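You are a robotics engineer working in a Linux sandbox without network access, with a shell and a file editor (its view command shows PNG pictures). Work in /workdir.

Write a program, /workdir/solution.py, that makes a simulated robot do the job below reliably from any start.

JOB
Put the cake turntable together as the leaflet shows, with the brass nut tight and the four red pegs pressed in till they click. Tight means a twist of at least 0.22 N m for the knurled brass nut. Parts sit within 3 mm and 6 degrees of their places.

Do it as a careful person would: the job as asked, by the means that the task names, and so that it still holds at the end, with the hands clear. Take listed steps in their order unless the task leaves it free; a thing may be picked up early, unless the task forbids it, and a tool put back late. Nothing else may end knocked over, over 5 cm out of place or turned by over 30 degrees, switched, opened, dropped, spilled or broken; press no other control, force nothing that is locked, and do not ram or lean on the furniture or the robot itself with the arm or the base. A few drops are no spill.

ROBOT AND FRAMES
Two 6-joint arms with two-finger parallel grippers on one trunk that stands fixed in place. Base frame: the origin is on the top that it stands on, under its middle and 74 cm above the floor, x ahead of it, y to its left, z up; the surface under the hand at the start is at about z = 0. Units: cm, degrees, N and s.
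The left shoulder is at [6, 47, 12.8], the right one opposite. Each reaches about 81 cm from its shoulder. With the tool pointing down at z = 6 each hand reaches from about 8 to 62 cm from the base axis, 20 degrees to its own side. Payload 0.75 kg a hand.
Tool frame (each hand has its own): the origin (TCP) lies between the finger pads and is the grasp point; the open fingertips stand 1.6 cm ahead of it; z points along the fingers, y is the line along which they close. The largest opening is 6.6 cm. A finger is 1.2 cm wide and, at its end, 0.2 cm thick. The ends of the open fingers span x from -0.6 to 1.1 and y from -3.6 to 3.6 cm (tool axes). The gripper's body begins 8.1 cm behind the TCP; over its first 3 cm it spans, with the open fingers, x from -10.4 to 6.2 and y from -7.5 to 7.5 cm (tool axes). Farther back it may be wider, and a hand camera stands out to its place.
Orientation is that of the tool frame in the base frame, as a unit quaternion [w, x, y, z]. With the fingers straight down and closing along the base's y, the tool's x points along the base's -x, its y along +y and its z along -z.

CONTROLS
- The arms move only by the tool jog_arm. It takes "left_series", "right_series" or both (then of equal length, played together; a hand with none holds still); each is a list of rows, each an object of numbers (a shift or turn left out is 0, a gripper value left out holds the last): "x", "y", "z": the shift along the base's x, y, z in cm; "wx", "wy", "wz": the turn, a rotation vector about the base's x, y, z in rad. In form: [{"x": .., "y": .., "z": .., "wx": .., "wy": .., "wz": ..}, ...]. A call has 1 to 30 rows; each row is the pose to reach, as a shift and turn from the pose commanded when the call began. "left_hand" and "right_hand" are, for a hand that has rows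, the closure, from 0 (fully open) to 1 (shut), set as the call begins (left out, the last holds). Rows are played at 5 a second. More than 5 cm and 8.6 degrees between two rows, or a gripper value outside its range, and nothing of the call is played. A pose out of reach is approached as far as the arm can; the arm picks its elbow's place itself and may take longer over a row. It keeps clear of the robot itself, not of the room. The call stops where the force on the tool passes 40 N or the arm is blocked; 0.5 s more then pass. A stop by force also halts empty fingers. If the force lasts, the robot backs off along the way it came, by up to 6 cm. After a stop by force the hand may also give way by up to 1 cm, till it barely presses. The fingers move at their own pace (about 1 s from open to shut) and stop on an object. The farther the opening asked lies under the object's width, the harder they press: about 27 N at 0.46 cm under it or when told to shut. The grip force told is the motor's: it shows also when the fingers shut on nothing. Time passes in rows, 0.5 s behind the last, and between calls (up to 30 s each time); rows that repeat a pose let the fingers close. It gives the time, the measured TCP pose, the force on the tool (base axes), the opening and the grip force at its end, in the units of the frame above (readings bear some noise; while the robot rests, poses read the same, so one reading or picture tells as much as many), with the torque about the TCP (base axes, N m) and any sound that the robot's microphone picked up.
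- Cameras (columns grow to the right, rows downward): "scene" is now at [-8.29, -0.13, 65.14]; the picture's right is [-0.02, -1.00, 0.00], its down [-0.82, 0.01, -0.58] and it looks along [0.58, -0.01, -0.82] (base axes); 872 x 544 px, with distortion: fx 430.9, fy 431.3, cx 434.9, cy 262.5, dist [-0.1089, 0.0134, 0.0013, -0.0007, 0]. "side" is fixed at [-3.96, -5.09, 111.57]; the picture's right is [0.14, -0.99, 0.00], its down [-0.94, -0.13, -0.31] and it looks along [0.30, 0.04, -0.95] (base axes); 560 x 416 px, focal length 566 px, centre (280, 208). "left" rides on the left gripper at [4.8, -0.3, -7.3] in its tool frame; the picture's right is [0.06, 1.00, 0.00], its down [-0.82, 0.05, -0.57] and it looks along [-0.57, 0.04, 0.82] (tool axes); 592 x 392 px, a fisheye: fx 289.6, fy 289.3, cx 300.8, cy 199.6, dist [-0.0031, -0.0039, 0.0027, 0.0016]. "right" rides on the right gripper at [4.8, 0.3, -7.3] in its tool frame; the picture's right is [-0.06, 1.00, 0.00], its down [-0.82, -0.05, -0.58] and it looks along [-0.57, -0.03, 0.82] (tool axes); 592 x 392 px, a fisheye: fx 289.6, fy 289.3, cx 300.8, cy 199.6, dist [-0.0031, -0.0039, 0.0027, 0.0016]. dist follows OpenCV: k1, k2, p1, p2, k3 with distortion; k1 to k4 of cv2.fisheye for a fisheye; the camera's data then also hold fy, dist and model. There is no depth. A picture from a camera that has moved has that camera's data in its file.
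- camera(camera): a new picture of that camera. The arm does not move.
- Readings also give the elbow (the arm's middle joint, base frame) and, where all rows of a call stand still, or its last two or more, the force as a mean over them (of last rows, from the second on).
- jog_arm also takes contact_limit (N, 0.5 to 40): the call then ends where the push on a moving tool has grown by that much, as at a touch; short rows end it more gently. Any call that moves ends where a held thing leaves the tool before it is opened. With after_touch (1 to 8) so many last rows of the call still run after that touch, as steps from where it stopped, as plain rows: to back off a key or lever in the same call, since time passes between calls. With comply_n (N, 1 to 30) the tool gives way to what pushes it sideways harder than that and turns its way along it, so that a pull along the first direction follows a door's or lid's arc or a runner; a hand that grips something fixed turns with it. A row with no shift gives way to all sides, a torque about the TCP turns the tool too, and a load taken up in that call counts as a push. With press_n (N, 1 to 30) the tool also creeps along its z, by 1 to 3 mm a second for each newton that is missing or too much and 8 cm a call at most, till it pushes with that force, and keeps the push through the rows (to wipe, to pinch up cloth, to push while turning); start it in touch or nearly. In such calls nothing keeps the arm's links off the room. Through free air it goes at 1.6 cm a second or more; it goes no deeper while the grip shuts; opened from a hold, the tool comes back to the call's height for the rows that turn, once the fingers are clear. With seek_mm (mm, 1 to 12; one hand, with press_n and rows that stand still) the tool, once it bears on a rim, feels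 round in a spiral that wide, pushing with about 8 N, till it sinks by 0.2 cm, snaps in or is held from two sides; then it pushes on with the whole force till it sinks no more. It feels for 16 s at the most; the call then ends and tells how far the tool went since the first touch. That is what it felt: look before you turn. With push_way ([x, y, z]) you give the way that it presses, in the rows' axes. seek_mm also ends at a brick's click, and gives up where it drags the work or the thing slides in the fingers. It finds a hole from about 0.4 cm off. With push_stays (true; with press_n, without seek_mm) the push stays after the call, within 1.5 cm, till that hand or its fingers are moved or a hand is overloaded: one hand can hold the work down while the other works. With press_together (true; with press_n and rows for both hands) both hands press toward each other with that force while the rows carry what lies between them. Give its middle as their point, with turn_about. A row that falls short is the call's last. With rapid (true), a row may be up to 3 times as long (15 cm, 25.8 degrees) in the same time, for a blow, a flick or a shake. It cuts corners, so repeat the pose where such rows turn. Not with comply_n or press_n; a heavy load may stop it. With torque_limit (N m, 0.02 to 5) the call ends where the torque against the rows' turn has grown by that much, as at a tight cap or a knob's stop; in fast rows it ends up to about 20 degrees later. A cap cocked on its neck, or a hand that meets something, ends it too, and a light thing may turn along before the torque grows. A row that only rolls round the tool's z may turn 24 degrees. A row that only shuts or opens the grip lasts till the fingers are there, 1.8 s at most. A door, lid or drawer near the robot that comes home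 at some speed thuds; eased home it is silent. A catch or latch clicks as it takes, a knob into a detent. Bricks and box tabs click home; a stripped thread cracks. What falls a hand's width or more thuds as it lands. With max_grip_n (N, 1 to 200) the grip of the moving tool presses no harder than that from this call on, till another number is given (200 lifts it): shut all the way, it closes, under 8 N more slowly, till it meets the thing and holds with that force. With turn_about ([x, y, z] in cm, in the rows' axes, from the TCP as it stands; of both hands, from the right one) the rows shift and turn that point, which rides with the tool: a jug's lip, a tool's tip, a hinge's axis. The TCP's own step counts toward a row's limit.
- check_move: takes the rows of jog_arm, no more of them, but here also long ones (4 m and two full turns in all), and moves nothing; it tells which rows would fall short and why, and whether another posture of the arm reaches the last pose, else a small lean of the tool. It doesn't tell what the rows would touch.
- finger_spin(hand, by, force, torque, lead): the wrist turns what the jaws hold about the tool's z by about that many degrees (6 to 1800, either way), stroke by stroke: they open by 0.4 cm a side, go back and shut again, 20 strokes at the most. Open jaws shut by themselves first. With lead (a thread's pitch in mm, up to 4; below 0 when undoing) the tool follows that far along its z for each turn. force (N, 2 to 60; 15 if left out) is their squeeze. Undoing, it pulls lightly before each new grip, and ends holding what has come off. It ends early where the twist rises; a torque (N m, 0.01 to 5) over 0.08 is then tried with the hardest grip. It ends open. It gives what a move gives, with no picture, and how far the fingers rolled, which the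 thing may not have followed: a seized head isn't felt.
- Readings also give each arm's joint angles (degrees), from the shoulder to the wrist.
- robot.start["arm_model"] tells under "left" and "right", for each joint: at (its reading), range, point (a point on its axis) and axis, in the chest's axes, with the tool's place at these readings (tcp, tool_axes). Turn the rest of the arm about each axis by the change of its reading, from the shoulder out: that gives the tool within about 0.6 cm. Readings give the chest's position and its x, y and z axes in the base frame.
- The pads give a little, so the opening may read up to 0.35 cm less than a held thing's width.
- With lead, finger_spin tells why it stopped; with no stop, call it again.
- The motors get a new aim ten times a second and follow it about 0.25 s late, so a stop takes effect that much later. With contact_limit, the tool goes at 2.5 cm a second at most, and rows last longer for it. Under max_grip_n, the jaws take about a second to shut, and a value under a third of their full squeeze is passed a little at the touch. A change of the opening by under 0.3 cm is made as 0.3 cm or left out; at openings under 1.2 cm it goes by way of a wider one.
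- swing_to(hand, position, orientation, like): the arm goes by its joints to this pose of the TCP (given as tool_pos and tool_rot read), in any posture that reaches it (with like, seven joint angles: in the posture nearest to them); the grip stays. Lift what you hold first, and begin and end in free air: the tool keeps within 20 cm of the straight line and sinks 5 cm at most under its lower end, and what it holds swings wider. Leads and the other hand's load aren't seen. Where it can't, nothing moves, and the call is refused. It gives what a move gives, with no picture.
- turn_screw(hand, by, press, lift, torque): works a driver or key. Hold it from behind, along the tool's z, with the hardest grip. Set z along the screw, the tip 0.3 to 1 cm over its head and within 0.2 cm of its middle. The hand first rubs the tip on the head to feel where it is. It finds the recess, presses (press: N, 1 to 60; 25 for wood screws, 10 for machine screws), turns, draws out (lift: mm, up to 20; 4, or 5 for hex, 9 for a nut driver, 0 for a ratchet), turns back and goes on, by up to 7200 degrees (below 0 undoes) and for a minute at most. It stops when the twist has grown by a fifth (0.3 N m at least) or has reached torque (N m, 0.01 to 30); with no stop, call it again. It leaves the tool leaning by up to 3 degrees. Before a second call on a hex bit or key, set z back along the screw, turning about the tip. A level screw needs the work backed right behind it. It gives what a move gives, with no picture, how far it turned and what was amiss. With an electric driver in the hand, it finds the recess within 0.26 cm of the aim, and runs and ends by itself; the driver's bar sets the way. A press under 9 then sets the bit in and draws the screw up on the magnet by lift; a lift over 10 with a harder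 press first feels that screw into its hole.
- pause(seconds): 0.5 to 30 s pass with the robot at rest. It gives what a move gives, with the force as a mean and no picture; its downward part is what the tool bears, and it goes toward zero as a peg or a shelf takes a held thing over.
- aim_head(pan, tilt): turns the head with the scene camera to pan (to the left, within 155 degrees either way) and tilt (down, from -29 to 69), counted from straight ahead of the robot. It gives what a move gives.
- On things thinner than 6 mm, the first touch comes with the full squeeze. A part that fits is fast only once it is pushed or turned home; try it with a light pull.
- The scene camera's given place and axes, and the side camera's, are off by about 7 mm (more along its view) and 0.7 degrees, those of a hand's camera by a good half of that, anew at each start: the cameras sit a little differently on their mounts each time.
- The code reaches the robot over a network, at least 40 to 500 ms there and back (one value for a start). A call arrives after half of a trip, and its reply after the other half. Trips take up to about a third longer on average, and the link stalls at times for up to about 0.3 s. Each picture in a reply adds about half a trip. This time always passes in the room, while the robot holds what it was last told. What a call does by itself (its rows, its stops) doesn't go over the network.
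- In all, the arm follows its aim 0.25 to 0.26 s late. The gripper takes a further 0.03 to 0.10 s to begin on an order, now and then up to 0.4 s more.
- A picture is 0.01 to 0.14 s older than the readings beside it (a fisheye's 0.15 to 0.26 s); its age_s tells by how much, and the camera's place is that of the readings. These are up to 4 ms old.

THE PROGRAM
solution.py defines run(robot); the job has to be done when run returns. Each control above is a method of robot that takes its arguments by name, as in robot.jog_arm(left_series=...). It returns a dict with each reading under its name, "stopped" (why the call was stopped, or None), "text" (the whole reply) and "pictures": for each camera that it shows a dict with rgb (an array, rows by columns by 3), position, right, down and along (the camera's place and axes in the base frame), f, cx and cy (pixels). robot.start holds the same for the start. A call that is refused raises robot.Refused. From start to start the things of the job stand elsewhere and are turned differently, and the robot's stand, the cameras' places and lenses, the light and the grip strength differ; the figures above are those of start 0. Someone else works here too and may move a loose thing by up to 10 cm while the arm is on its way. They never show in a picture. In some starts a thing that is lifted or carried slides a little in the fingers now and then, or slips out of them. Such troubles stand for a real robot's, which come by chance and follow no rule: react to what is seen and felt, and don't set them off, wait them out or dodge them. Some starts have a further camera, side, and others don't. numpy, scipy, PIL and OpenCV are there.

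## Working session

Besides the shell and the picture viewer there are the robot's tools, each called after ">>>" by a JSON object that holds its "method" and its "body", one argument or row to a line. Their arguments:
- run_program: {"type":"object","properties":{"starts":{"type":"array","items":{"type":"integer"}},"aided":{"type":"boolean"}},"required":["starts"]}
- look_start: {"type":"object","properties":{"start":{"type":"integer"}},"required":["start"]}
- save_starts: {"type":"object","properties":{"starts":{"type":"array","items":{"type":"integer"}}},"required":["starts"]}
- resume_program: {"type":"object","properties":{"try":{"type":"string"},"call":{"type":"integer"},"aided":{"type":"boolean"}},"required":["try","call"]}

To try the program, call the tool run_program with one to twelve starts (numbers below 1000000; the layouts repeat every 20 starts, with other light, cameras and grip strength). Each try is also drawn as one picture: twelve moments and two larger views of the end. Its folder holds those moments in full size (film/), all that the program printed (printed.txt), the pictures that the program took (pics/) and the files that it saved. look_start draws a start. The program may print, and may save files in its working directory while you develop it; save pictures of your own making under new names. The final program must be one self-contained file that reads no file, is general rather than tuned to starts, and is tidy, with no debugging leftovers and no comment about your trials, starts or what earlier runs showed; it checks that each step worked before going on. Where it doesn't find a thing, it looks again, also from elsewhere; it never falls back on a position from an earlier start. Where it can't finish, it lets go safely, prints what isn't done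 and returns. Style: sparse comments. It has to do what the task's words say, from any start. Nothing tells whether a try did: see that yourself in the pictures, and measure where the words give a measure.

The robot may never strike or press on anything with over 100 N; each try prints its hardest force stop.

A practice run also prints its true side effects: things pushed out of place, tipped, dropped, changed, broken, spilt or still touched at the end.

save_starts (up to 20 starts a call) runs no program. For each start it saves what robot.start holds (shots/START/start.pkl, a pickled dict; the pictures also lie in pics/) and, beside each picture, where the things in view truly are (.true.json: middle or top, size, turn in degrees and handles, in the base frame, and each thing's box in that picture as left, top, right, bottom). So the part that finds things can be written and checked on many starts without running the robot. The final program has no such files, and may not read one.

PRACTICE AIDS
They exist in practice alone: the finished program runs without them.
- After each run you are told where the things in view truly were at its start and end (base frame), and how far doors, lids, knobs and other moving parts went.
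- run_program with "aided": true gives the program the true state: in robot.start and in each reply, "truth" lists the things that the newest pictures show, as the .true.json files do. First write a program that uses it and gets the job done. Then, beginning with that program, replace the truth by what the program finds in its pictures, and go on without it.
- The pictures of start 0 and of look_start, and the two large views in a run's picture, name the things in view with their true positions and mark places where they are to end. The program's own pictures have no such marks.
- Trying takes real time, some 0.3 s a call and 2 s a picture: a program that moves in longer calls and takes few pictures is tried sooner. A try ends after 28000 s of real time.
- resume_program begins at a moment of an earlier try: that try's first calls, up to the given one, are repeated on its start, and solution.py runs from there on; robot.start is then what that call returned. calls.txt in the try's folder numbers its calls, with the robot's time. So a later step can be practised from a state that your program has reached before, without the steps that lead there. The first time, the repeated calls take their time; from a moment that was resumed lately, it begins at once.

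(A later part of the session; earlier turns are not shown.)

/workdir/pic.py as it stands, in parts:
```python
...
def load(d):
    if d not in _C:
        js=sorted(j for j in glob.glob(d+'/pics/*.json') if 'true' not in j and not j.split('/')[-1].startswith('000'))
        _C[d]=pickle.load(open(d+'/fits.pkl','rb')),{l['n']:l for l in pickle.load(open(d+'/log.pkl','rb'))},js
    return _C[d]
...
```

```bash
cd /workdir; cat dev.py build.py sub.py pic.py dig.py mont.py; cat x1.py x2.py; ls runs | tail -30
```

```text
import pickle as _pk,base64 as _b64,zlib as _zl,traceback as _tb,re as _re
np.set_printoptions(precision=2,suppress=True,linewidth=200)
_OUT=open('said.txt','w',buffering=1)
def note(*a): print(*a,file=_OUT)
_LOG=[];_FITS=[];_JOB=[None];_STATEOF=lambda:{k:copy.copy(getattr(_JOB[0],k)) for k in('in_rack','in_base','in_stand','in_platter','done')};_STATE=None
class _Spy:
    def __init__(s,robot): s._r=robot; s.start=robot.start; s.Refused=robot.Refused; s.n=0; s.truth=robot.start.get('truth'); s.t=0; s.pictures=0
    def __getattr__(s,name):
        f=getattr(s._r,name)
        def call(**kw):
            r=f(**kw); s.n+=1; s.pictures+=name=='camera'
            if r.get('truth') is not None: s.truth=r['truth']
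            s.t=r.get('time',s.t)
            _LOG.append(dict(n=s.n,name=name,kw=kw,r={k:v for k,v in r.items() if k not in('pictures',)}))
            extra=[l for l in r['text'].split('\n') if l and not l.startswith(('left','right','chest','head','time','taken','stops so far'))]
            if extra or r['stopped']: note('   #',s.n,name,[e.replace('; the commanded pose is now the measured one','') for e in extra or [r['stopped']]])
            return r
        return call
_SPY=[None]
def say(*a):
    if a and isinstance(a[0],str) and a[0][:3].isupper(): print(f'[{_SPY[0].n}]',*a)
    note(f'[{_SPY[0].n} {_SPY[0].t:.0f}s]',*[round(float(x),2) if isinstance(x,(float,np.floating)) else x for x in a])
def show(p): return f'{p[:3,3]} rv{np.degrees(rotvec(p[:3,:3])).round(1)}'
def off(a,b): return difference(a,b)*[1,1,1,57.3,57.3,57.3]
def truth(word,near=None,within=3):
    t=[(x['centre'],x['yaw'],x['tilt']) for x in (_SPY[0].truth or []) if word in x['name']]
    return [x for x in t if near is None or length(np.array(x[0][:2])-near[:2])<within]
def snap(view,name,*pairs):
    im=cv2.resize(np.clip(255*(view.rgb/255)**.8,0,255).astype(np.uint8)[:,:,::-1],None,fx=2,fy=2,interpolation=cv2.INTER_CUBIC)
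    for shape,pose in pairs:
        pts,tg,n,found=view.matches(shape,pose,2.5);px=view.project(pts)
        for p,t,f in zip(px,tg,found): cv2.circle(im,tuple(((p+.5)*2).astype(int)),2,(255,0,255) if f and length(p-t)<1 else (0,0,255),-1)
    _FITS.append(dict(n=_SPY[0].n,name=name,number=getattr(view,'number',None),camera=view.pose,hand=getattr(view,'hand',None),poses=[p for _,p in pairs],blind=cv2.imencode('.png',(view.blind>.5).astype(np.uint8))[1],state=_STATEOF()))
    cv2.putText(im,f'{_SPY[0].n} {name}',(8,30),0,1,(0,255,0),2)
    cv2.imwrite(f'v{_SPY[0].n:04d}_{name}.jpg',im,[1,85])
def _plain(o,skip): return {k:v for k,v in vars(o).items() if k not in skip}
def checkpoint(job,name):
    st=dict(n=_SPY[0].n,job=_plain(job,('robot','left','right','arms')),
            arms=[dict(_plain(a,('robot','rays','reply','chain','partner')),chain=vars(a.chain),part=a.part and a.part.name) for a in job.arms],lens=job.lens_for_dev)
    _pk.dump(st,open(f's{_SPY[0].n:04d}_{name}.pkl','wb'));say('=====',name)
def _restore(spy):
    st=_pk.loads(_zl.decompress(_b64.b64decode(_STATE)));spy.n=st['n']
    job=Job.__new__(Job);vars(job).update(st['job']);job.robot=spy;arms=[]
    for d,lens in zip(st['arms'],st['lens']):
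        a=Arm.__new__(Arm);c=Chain.__new__(Chain);vars(c).update(d['chain']);vars(a).update(d);a.chain=c;a.part=a.part and globals()[a.part.upper()+'_PART'];a.robot=spy;a.reply=spy.start
        v=View.__new__(View);v.centre,v.focal,shape=lens;v.blind=np.zeros(shape);a.rays=v.rays();arms.append(a)
    job.left,job.right=job.arms=tuple(arms);job.left.partner,job.right.partner=job.right,job.left
    return job
def experiment(job): job.assemble()
def run(robot):
    spy=_Spy(robot);_SPY[0]=spy
    try:
        if _STATE: job=_restore(spy)
        else:
            job=Job(spy);job.lens_for_dev=[(v.centre,v.focal,v.blind.shape) for v in (View(robot.start['pictures'][s]) for s in('left','right'))]
        _JOB[0]=job;experiment(job)
    except Exception: note(_tb.format_exc());print(_tb.format_exc()[-250:])
    finally: _pk.dump(_LOG,open('log.pkl','wb'));_pk.dump(_FITS,open('fits.pkl','wb'))
"""build.py final            -> tidy solution.py
   build.py dev [x.py] [try_dir state_name]  -> practice solution.py (x.py may override STEPS/experiment)"""
import sys,glob,re,base64,zlib
src=''.join(open(f).read() for f in sorted(glob.glob('src/*.py')))
clean=''.join(l for l in src.splitlines(True) if not l.rstrip().endswith('#dev'))
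open('lib.py','w').write(clean)
if sys.argv[1]=='final': open('solution.py','w').write(clean)
else:
    out=src+'\n\n'+open('dev.py').read()
    for a in sys.argv[2:]:
        if a.endswith('.py'): out+='\n\n'+open(a).read()
        elif a.endswith('.pkl'): out+='\n_STATE='+repr(base64.b64encode(zlib.compress(open(a,'rb').read())))+'\n'
    open('solution.py','w').write(out)
G,V,S,D,A,J=['src/'+n+'.py' for n in('a_geometry','b_vision','c_shapes','d_survey','e_arm','f_job')]
def sub(f,a,b,n=1):
    s=open(f).read(); assert s.count(a)>=1,(f,a); assert n==0 or s.count(a)==n,(a,s.count(a)); open(f,'w').write(s.replace(a,b))
def method(f,name,text,indent=4):
    """replace a def (up to the next def/class of the same or lower indent)"""
    import re
    s=open(f).read();m=re.search(r'^%sdef %s\(.*?(?=^\n*(?: {0,%d}(?:def |class |@|[A-Z_]+ = ))|\Z)'%(' '*indent,name,indent),s,re.S|re.M);assert m,name
    old=m[0];tail=old[len(old.rstrip('\n')):]
    open(f,'w').write(s[:m.start()]+(text.strip('\n')+tail if text.strip() else '')+(s[m.end():] if text.strip() else s[m.end():].lstrip('\n')))
import pickle,glob,json,numpy as np,cv2
from lib import *
np.set_printoptions(precision=2,suppress=True,linewidth=200)
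_C={}
def load(d):
    if d not in _C:
        js=sorted(j for j in glob.glob(d+'/pics/*.json') if 'true' not in j and not j.split('/')[-1].startswith('000'))
        _C[d]=pickle.load(open(d+'/fits.pkl','rb')),{l['n']:l for l in pickle.load(open(d+'/log.pkl','rb'))},js
    return _C[d]
def picture(j):
    p=json.load(open(j));p['rgb']=cv2.imread(j[:-5]+'.png')[:,:,::-1];return p
def view_of(d,f):
    v=View(picture(load(d)[2][f['number']-1]));v.pose=f['camera'];v.hand=f['hand'];v.blind=cv2.imdecode(f['blind'],0).astype(np.float32);return v
def draw(v,pairs,centre=None,half=70,zoom=3,text=''):
    im=cv2.resize(np.clip(255*(v.rgb/255)**.75,0,255).astype(np.uint8)[:,:,::-1],None,fx=zoom,fy=zoom,interpolation=cv2.INTER_CUBIC)
    for shape,pose in pairs:
        pts,tg,n,found=v.matches(shape,pose,2.5);px=v.project(pts)
        for p,t,f in zip(px,tg,found): cv2.circle(im,tuple(((p+.5)*zoom).astype(int)),1,(255,0,255) if f and length(p-t)<1 else (0,0,255),-1)
    if centre is not None:
        c=(v.project(centre)*zoom).astype(int);h=half*zoom;im=cv2.copyMakeBorder(im,h,h,h,h,0)[c[1]:c[1]+2*h,c[0]:c[0]+2*h].copy()
    cv2.putText(im,text,(3,16),0,.55,(0,255,0),1);return im
import sys,re,glob,pickle
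pat=sys.argv[1]
for d in sorted(x for a in sys.argv[2:] for x in glob.glob(f'runs/{a}*')):
    f=glob.glob(d+'/said.txt') or glob.glob(d+'/printed.txt')
    print('==',d)
    for l in open(f[0]):
        if re.search(pat,l): print(re.sub(r'\s+',' ',l.rstrip())[:170])
import sys,numpy as np,cv2
def mont(files,cols,scale=1.0,out='m.png',crop=None):
    ims=[]
    for f in files:
        im=cv2.imread(f) if isinstance(f,str) else f
        if im is None: continue
        if crop: im=im[crop[1]:crop[3],crop[0]:crop[2]]
        im=cv2.resize(im,None,fx=scale,fy=scale,interpolation=cv2.INTER_AREA if scale<1 else cv2.INTER_CUBIC)
        if isinstance(f,str): cv2.putText(im,f[-28:],(3,14),0,0.45,(0,255,0),1)
        ims.append(im)
    h=max(i.shape[0] for i in ims);w=max(i.shape[1] for i in ims)
    rows=(len(ims)+cols-1)//cols
    M=np.zeros((rows*h,cols*w,3),np.uint8)
    for k,i in enumerate(ims): M[k//cols*h:k//cols*h+i.shape[0],k%cols*w:k%cols*w+i.shape[1]]=i
    cv2.imwrite(out,M)
if __name__=='__main__':
    mont(sys.argv[4:],int(sys.argv[2]),float(sys.argv[3]),sys.argv[1])
def leaning(arm,place,yaw,lean): return frame(place,turn(Z,yaw)@turn(Y,-lean)@DOWN)
def experiment(robot):
    L,R=Arm(robot,'left'),Arm(robot,'right')
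    robot.aim_head(pan=0,tilt=55)
    for a,s in((L,1),(R,-1)):
        a.move(frame((27,s*45,22),DOWN));say(a.calibrate(),show(inverse(a.mount)@a.told_mount),show(a.told_mount@inverse(a.mount)))
    v=View(robot.camera(camera='scene')['pictures']['scene'])
    B=find_in_scene(v,'base',base_shape,BASE_TOP).pose;say(show(B))
    yaw=np.degrees(np.arctan2(*(B[:3,3]-L.chain.shoulder)[1::-1]))
    way=turn(Z,yaw)@X
    for k,(d,lean) in enumerate([(-4,20),(-1,25)]):
        g=leaning(L,B[:3,3]+way*d+Z*6,yaw,lean);say('slack',L.chain.slack(g));L.move(g);say('miss',difference(g,L.pose)*[1,1,1,57,57,57])
        v=L.look();f=v.search(base_shape,B,(3,3,1.5),(3,3,2,4,4,6));say(show(f.pose),f.seen,f.share);snap(v,base_shape,f.pose,'base')
        B=L.learn(v,f.pose,BASE_TOP);say(show(B),np.degrees(L.offsets))
    g=leaning(L,B[:3,3]+Z*1.2,yaw,25)
    L.move(shifted(g,2.5*Z),step=2);say('miss',difference(shifted(g,2.5*Z),L.pose)*[1,1,1,57,57,57])
    L.move(g,step=1.5,opening=5);say('miss',difference(g,L.pose)*[1,1,1,57,57,57])
    say(L.settle(g),'miss',difference(g,L.pose)*[1,1,1,57,57,57])
    v=L.look();f=v.refine(base_shape,B,(1,1,1,2,2,2));say(show(f.pose),f.seen,f.share);snap(v,base_shape,f.pose,'base')
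    say(L.grip(0),L.reply['left_grasp_force'],L.force)
    g2=leaning(L,[38.5,5,g[2,3]],yaw,25)
    L.move(g2,step=.8,free=False);say('miss',difference(g2,L.pose)*[1,1,1,57,57,57],L.force,L.opening)
    L.move(shifted(L.pose,Z*1.5),step=.5,free=False);say('lift',L.pose[:3,3]-g2[:3,3],L.force,L.opening)
    v=L.look();robot.camera(camera='scene')
    L.move(g2,step=.5,free=False);say(L.force)
    L.grip(5);L.move(shifted(g2,5*Z),opening=6.6)
    B=upright([38.5,5,BASE_TOP],yaw_of(B))
    rng=np.random.default_rng(0)
    for k in range(10):
        g=leaning(L,B[:3,3]+[rng.uniform(-7,0),rng.uniform(0,7),4.5],rng.uniform(-150,60),rng.uniform(-5,15))
        if not L.reaches(g): continue
        L.move(shifted(g,1.5*Z),g);m=difference(g,L.pose);n=robot.n;ok=L.settle(g)
        v=L.look();f=v.search(base_shape,B,(1.5,1.5,.5),(3,3,2,4,4,6))
        say('miss',m*[1,1,1,57,57,57],ok,robot.n-n-1,difference(g,v.hand)[:3],show(f.pose),f.seen,round(f.share,2));B=f.pose
    L.move(frame((27,45,22),DOWN))
def experiment(job):
    self=job;arm=self.left;self.park(self.right)
    for k,e in enumerate([(.3,0),(0,.3),(-.3,0),(0,-.3)]):
        hole=(self.where(arm,'platter')@peg_hole(k))[:3,3];heading=arm.heading(hole);lean=25
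        held=self.pick_upright(arm,PEG_PART,max(self.in_stand),lean,.95)
        first=held
        home=lambda platter,held:self.standing(carry(platter@peg_hole(k),PEG_HEAD*Z),heading,lean,held)
        for attempt in range(3):
            goal,held=self.aim(arm,PEG_PART,held,'platter',home,PEG-PEG_HEAD+.6,.04)
            say('EXP drift',off(held,first))
            point=carry(held,-PEG*Z)
            if not attempt:
                goal=shifted(goal,(self.where(arm,'platter')@peg_hole(k))[:3,:3]@np.r_[e,0])
                arm.settle(shifted(goal,1.3*Z),(.05,.3,1.5),point,4)
            arm.sink(goal,point,.25);v=arm.look()
            say('EXP sunk',k,e,carry(goal,point)-carry(arm.pose,point),arm.force,truth('peg',hole,2),truth('platter'))
            arm.press(17,seek_mm=4);snapped='snap' in str(arm.reply.get('heard'));v=arm.look()
            say('EXP seek',carry(goal,point)-carry(arm.pose,point),arm.force,truth('peg',hole,2),truth('platter'))
            if not snapped and arm.reply['stopped']:
                arm.press(17,8);snapped='snap' in str(arm.reply.get('heard'))
            arm.relax()
            if snapped: break
            arm.move(shifted(arm.pose,1.5*Z),step=.5)
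        arm.grip(3.3);arm.move(arm.within_reach(shifted(arm.pose,3*Z)),step=1.5);self.in_platter.add(k);self.spot(arm,'platter')
        say('EXP end',truth('peg',hole,2),truth('platter'))
021_start23
021_start28
021_start29
022_start20
023_start23
023_start24
023_start25
023_start26
023_start27
023_start30
023_start31
023_start32
023_start33
023_start34
023_start36
023_start38
024_start24
024_start27
025_start40
025_start41
025_start42
025_start43
025_start45
025_start46
025_start48
025_start49
025_start50
025_start51
025_start55
025_start57
```

```bash
cd /workdir; for s in 45 51 55; do echo == $s; tail -n 22 runs/025_start$s/said.txt | grep -v '^ *File\|^    ' | cut -c1-220 | tail -n 12; done; ls runs/025_start45 | grep -v '^v0' | tr '\n' ' '
```

```text
== 45
   # 211 jog_arm ['stopped in row 6 (right hand): the held thing left the tool']
[211 357s] TROUBLE the right arm was stopped on its way
[212 359s] LOST cover 0.0
Traceback (most recent call last):
<run_path>.Failed: the right arm was stopped on its way

== 51
<run_path>.Failed: the left arm was stopped on its way

== 55
   # 220 jog_arm ['stopped in row 8 (right hand): the held thing left the tool']
[220 337s] TROUBLE the right arm was stopped on its way
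[221 339s] LOST cover 0.0
Traceback (most recent call last):
<run_path>.Failed: the right arm was stopped on its way

calls.txt film film.png fits.pkl log.pkl pics printed.txt s0006_place_base.pkl s0025_fit_roller.pkl s0045_fit_roller.pkl s0067_fit_roller.pkl s0087_fit_roller.pkl s0110_fit_roller.pkl s0133_fit_roller.pkl s0151_fit_roller.pkl s0175_fit_roller.pkl s0199_fit_cover.pkl said.txt solution.py # NOTES (keep up to date)
```

```bash
cd /workdir; sed -n '/===== fit_nut/,/===== fit_spindle/p' runs/025_start40/said.txt | cut -c1-200; echo; sed -n '/===== fit_nut/,/===== fit_spindle/p' runs/025_start49/said.txt | cut -c1-200 | head -50
```

```text
[226 316s] ===== fit_nut
[228 319s] left nut [24.63  8.76  2.6 ] rv[-0.  -0.  -0.1] 101 0.76 [ 0.   0.2 -0.2  1.  -0.2 -1.1]
[229 321s] miss [ 0.14 -0.21 -0.03 -0.03 -0.09 -0.48]
[230 321s] left nut [24.69  8.61  2.7 ] rv[0.1 0.1 0. ] 98 0.78 [ 0.   0.5 -0.3  1.1 -0.5 -1.2]
[231 323s] miss [ 0.06  0.04  0.14  0.   -0.1   0.52]
[232 323s] left nut [24.7   8.59  2.63] rv[0.  0.1 0.1] 98 0.78 [ 0.   0.5 -0.4  1.2 -0.5 -1.4]
[234 326s] width nut 4.31 [-0.22  0.   -1.08] rv[ -74.4 -163.7   -0.1]
[236 330s] held [0. 0. 0. 0. 0. 0.] 77 0.77 4.31
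[236 330s] left cover [36.73  2.63  7.64] rv[-0.1 -0.1  7.3] 152 0.85 [ 0.   0.1 -0.3  1.3 -0.2 -1.4]
[236 330s] to go [ 0.06  0.12 -3.65]
[241 336s] settled [ 0.02 -0.02 -1.59]
[242 336s] held [-0.01  0.01 -0.01 -0.21  0.31 -0.  ] 76 0.79 4.31
[242 336s] left cover [36.7   2.64  7.73] rv[-0.1 -0.1  7.2] 139 0.83 [ 0.   0.2 -0.2  1.2 -0.2 -1.4]
[242 336s] to go [ 0.02 -0.04 -1.4 ]
[244 339s] settled [ 0.01 -0.02 -1.8 ]
[245 341s] nut sunk 0.79
[246 346s] stroke 158.11 4.31 0.05 [-2.2  2.4 -2.9]
[249 352s] left cover [36.57  2.63  7.71] rv[-0.1  0.1  7.5] 126 0.83 [ 0.   0.2 -0.2  1.3 -0.2 -1.4]
[249 352s] nut [ 0.17 -0.03  2.92] 73 0.75 [([36.3, 2.3, 9.9], 110.0, 0)] [([36.3, 2.3, 5.7], -84.0, 0)]
[256 366s] stroke 319.76 4.34 0.13 [ 1.9 -4.   1.9]
[259 371s] left cover [36.58  2.61  7.71] rv[0.1 0.  7.6] 122 0.81 [ 0.   0.2 -0.2  1.3 -0.2 -1.4]
[259 371s] nut [ 0.16 -0.02  2.73] 72 0.76 [([36.2, 2.3, 9.7], 147.0, 0)] [([36.2, 2.3, 5.7], -84.0, 0)]
   # 266 jog_arm ['stopped in row 11 (left hand): the torque grew by the amount asked']
[267 383s] tighten -72.67 0.06
[268 384s] tighten -70.19 0.06
[269 385s] tighten -68.16 0.08
[270 386s] tighten -65.72 0.05
[271 387s] tighten -63.39 0.04
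[272 388s] tighten -60.92 0.03
[273 389s] tighten -58.6 0.05
[274 390s] tighten -56.3 0.06
[274 390s] stroke 103.19 4.31 0.06 [-0.8  2.1 -1.8]
[277 393s] left cover [36.57  2.73  7.7 ] rv[-0.2 -0.1  7.2] 125 0.82 [ 0.   0.2 -0.1  1.2 -0.2 -1.4]
[277 393s] nut [ 0.16 -0.13  2.71] 72 0.76 [([36.2, 2.3, 9.7], 39.0, 0)] [([36.2, 2.3, 5.7], -84.0, 0)]
[285 410s] stroke 317.91 4.34 0.01 [  9.2 -13.3   3.4]
[288 415s] left cover [36.64  2.69  7.68] rv[0.  0.2 7.3] 126 0.8 [ 0.   0.2 -0.1  1.3 -0.2 -1.4]
[288 415s] nut [ 0.1  -0.17  2.61] 72 0.88 [([36.2, 2.3, 9.5], 76.0, 0)] [([36.2, 2.3, 5.7], -84.0, 0)]
   # 296 jog_arm ['stopped in row 29 (left hand): the torque grew by the amount asked']
[297 438s] tighten 12.15 0.39
[298 438s] tighten 12.49 0.4
[299 439s] tighten 12.85 0.39
[300 440s] tighten 12.95 0.37
[301 441s] tighten 13.4 0.4
[302 442s] tighten 13.8 0.47
[302 442s] stroke 173.35 4.34 0.47 [-4.6  5.5 -0.1]
[304 443s] left cover [36.68  2.77  7.66] rv[-0.2 -0.2  6.8] 124 0.93 [ 0.   0.2 -0.1  1.3 -0.1 -1.4]
[304 443s] nut [-0.02  0.09  2.45] 72 0.69 [([36.2, 2.3, 9.4], -102.0, 0)] [([36.2, 2.3, 5.7], -84.0, 0)]
   # 311 jog_arm ['stopped in row 3 (left hand): the torque grew by the amount asked']
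[312 453s] tighten 15.31 0.34
[313 454s] tighten 15.4 0.48
[313 454s] stroke 0.53 4.34 0.48 [-1.4  1.4 -1.3]
[315 456s] left cover [36.64  2.75  7.66] rv[-0.1 -0.2  6.7] 121 0.93 [ 0.   0.2 -0.1  1.2 -0.1 -1.3]
[315 456s] nut [-0.04  0.11  2.48] 72 0.64 [([36.2, 2.3, 9.4], -104.0, 0)] [([36.2, 2.3, 5.7], -84.0, 0)]
[318 460s] ===== fit_spindle

[269 440s] ===== fit_nut
[271 444s] left nut [25.03  2.7   2.64] rv[ 0.1  0.  -0. ] 102 0.72 [ 0.  -0.1 -0.   0.9  0.1 -1.5]
[272 447s] miss [-0.43 -0.47 -0.1  -0.51 -0.13  0.27]
[273 447s] left nut [25.22  2.78  2.53] rv[-0.   0.1  0.1] 101 0.63 [ 0.  -0.3  0.   1.1  0.  -1.7]
[274 450s] miss [ 0.23  0.03  0.14  0.28  0.08 -0.18]
[281 457s] left nut [25.25  2.78  2.55] rv[-0.   0.1  0.1] 99 0.64 [ 0.  -0.4  0.1  1.2  0.  -1.8]
[283 462s] width nut 4.49 [-0.17  0.   -1.09] rv[ -10.2 -179.3    0.6]
[285 466s] held [0. 0. 0. 0. 0. 0.] 87 0.69 4.46
[285 466s] left cover [37.97  3.75  7.67] rv[ 0.1 -0.3  8. ] 121 0.85 [ 0.  -0.4  0.3  0.5  0.3 -1.6]
[285 466s] to go [-0.09 -0.01 -3.24]
[289 473s] settled [ 0.02 -0.03 -1.72]
[290 473s] held [0. 0. 0. 0. 0. 0.] 87 0.72 4.46
[290 473s] left cover [37.96  3.81  7.65] rv[-0.1 -0.1  8. ] 117 0.83 [ 0.  -0.5  0.3  0.5  0.4 -1.5]
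[290 473s] to go [ 0.06  0.01 -1.8 ]
[294 479s] settled [ 0.21 -0.02 -1.42]
[295 481s] nut sunk 1.05
[296 485s] stroke 159.35 4.32 0.03 [-0.8 -0.4  2.8]
[299 491s] left cover [37.92  3.88  7.64] rv[-0.2 -0.2  6.9] 117 0.83 [ 0.  -0.5  0.4  0.5  0.5 -1.4]
[299 491s] nut [ 0.56 -0.88  2.98] 75 0.47 [([38.7, 2.7, 10.0], 71.0, 24)] [([38.1, 3.7, 5.7], -83.0, 0)]
[307 509s] stroke 318.21 4.33 0.04 [ 11.1 -15.5   5.2]
[310 515s] left cover [37.86  3.86  7.66] rv[-0.1  0.   6.9] 106 0.89 [ 0.  -0.5  0.4  0.5  0.6 -1.5]
[310 515s] nut [ 0.88 -0.62  2.98] 74 0.43 [([39.1, 2.8, 10.0], 111.0, 25)] [([38.1, 3.7, 5.7], -83.0, 0)]
[318 533s] stroke 319.34 4.38 0.01 [ 10.9 -15.2   5.8]
[321 540s] left cover [37.99  3.81  7.67] rv[0.1 0.4 7. ] 137 0.78 [ 0.  -0.5  0.3  0.6  0.5 -1.4]
[321 540s] nut [ 1.45 -1.24  2.5 ] 78 0.42 [([39.7, 2.2, 9.5], 160.0, 41)] [([38.1, 3.7, 5.7], -83.0, 0)]
   # 328 jog_arm ['stopped in row 10 (left hand): the torque grew by the amount asked']
[329 555s] tighten -134.36 0.07
[330 556s] tighten -132.43 0.06
[331 557s] tighten -129.6 -0.01
[332 559s] tighten -126.74 0.06
[333 560s] tighten -124.58 0.07
[334 561s] tighten -122.17 0.08
[335 562s] tighten -119.74 0.04
[336 564s] tighten -117.32 0.03
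[336 564s] stroke 41.57 4.37 0.03 [-0.2 -1.6  1. ]
[339 567s] left cover [37.92  3.85  7.68] rv[-0.3  0.1  6.8] 136 0.8 [ 0.  -0.5  0.4  0.7  0.5 -1.4]
[339 567s] nut [ 0.87 -2.26  2.84] 70 0.43 [([38.9, 1.4, 9.5], 113.0, 38)] [([38.1, 3.7, 5.7], -83.0, 0)]
   # 346 jog_arm ['stopped in row 12 (left hand): the torque grew by the amount asked']
[347 582s] tighten -54.08 0.04
[348 584s] tighten -51.26 0.01
[349 585s] tighten -48.46 0.0
[350 586s] tighten -45.92 0.02
[351 588s] tighten -43.22 0.04
[352 589s] tighten -40.91 0.02
[353 590s] tighten -38.49 0.09
[354 592s] tighten -36.48 0.05
[354 592s] stroke 124.6 4.3 0.05 [ 3.2 -6.7  7.7]
[357 596s] left cover [38.03  4.02  7.66] rv[-0.2  0.   7.6] 131 0.81 [ 0.  -0.6  0.4  0.8  0.6 -1.5]
[357 596s] nut [ 0.24 -1.61  3.41] 53 0.25 [([36.7, -0.9, 8.3], -7.0, 0)] [([38.1, 3.7, 5.7], -83.0, 0)]
[365 615s] stroke 317.8 0.0 0.04 [ 13.1 -19.7   2.4]
```

```bash
cd /workdir; cat > t4.py <<'E'
import pickle,numpy as np
for s,side in ((45,'right'),(55,'right'),(51,'left')):
    L=pickle.load(open(f'runs/025_start{s}/log.pkl','rb'))
    k=[i for i,l in enumerate(L) if 'left the tool' in str(l['r'].get('stopped'))][0]
    print(s)
    for l in L[k-3:k+2]:
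        r=l['r']
        if side+'_tool_pos' in r: print(' ',l['n'],l['name'],r['time'],r[side+'_tool_pos'],r[side+'_opening'],r.get('heard'),r['stopped'])
    last=[l['r']['truth'] for l in L if l['r'].get('truth')]
    for t in (L[k-4]['r'].get('truth') or last[-2],last[-1]): print([ (x['name'],x['centre'],x['tilt']) for x in t if ('cover' in x['name'] if s!=51 else 'nut' in x['name']) or 'base' in x['name']])
E
python3 t4.py; grep -l "left the tool" runs/*/said.txt
```

```text
45
  208 jog_arm 350.1 [42.49, -26.64, 6.86] 5.13 None None
  209 jog_arm 353.5 [42.56, -26.64, 7.01] 5.13 None None
  211 jog_arm 356.8 [42.7, -26.82, 14.96] 0.0 None stopped in row 6 (right hand): the held thing left the tool; the commanded pose is now the measured one
  212 jog_arm 358.7 [42.7, -26.82, 14.95] 0.0 None None
[('turntable base', [40.5, 5.8, 5.7], 0), ('roller cover', [42.4, -27.0, 2.1], 0)]
[('turntable base', [40.5, 5.8, 5.7], 0), ('roller cover', [42.6, -26.6, 2.1], 0)]
55
  217 jog_arm 330.4 [39.56, -28.84, 6.99] 5.11 None None
  218 jog_arm 333.7 [39.61, -28.85, 7.09] 5.11 None None
  220 jog_arm 336.9 [39.52, -27.8, 14.81] 0.0 None stopped in row 8 (right hand): the held thing left the tool; the commanded pose is now the measured one
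  221 jog_arm 338.7 [39.52, -27.8, 14.81] 0.0 None None
[('turntable base', [39.3, 4.5, 5.7], 0), ('roller cover', [39.7, -28.6, 2.1], 0)]
[('turntable base', [39.3, 4.5, 5.7], 0), ('roller cover', [39.9, -28.3, 2.1], 0)]
51
  249 jog_arm 390.1 [25.11, 8.56, 3.06] 4.32 None None
  250 jog_arm 391.9 [25.15, 8.33, 6.39] 4.39 None None
  251 jog_arm 393.2 [25.14, 8.35, 6.58] 0.0 None stopped in row 1 (left hand): the held thing left the tool; the commanded pose is now the measured one
  252 jog_arm 395.1 [25.14, 8.35, 6.58] 0.0 None None
[('turntable base', [39.2, 4.8, 5.7], 0), ('knurled brass nut', [25.4, 8.5, 2.0], 0)]
[('turntable base', [39.2, 4.8, 5.7], 0), ('knurled brass nut', [25.4, 8.4, 2.0], 0)]
runs/025_start45/said.txt
runs/025_start49/said.txt
runs/025_start51/said.txt
runs/025_start55/said.txt
```

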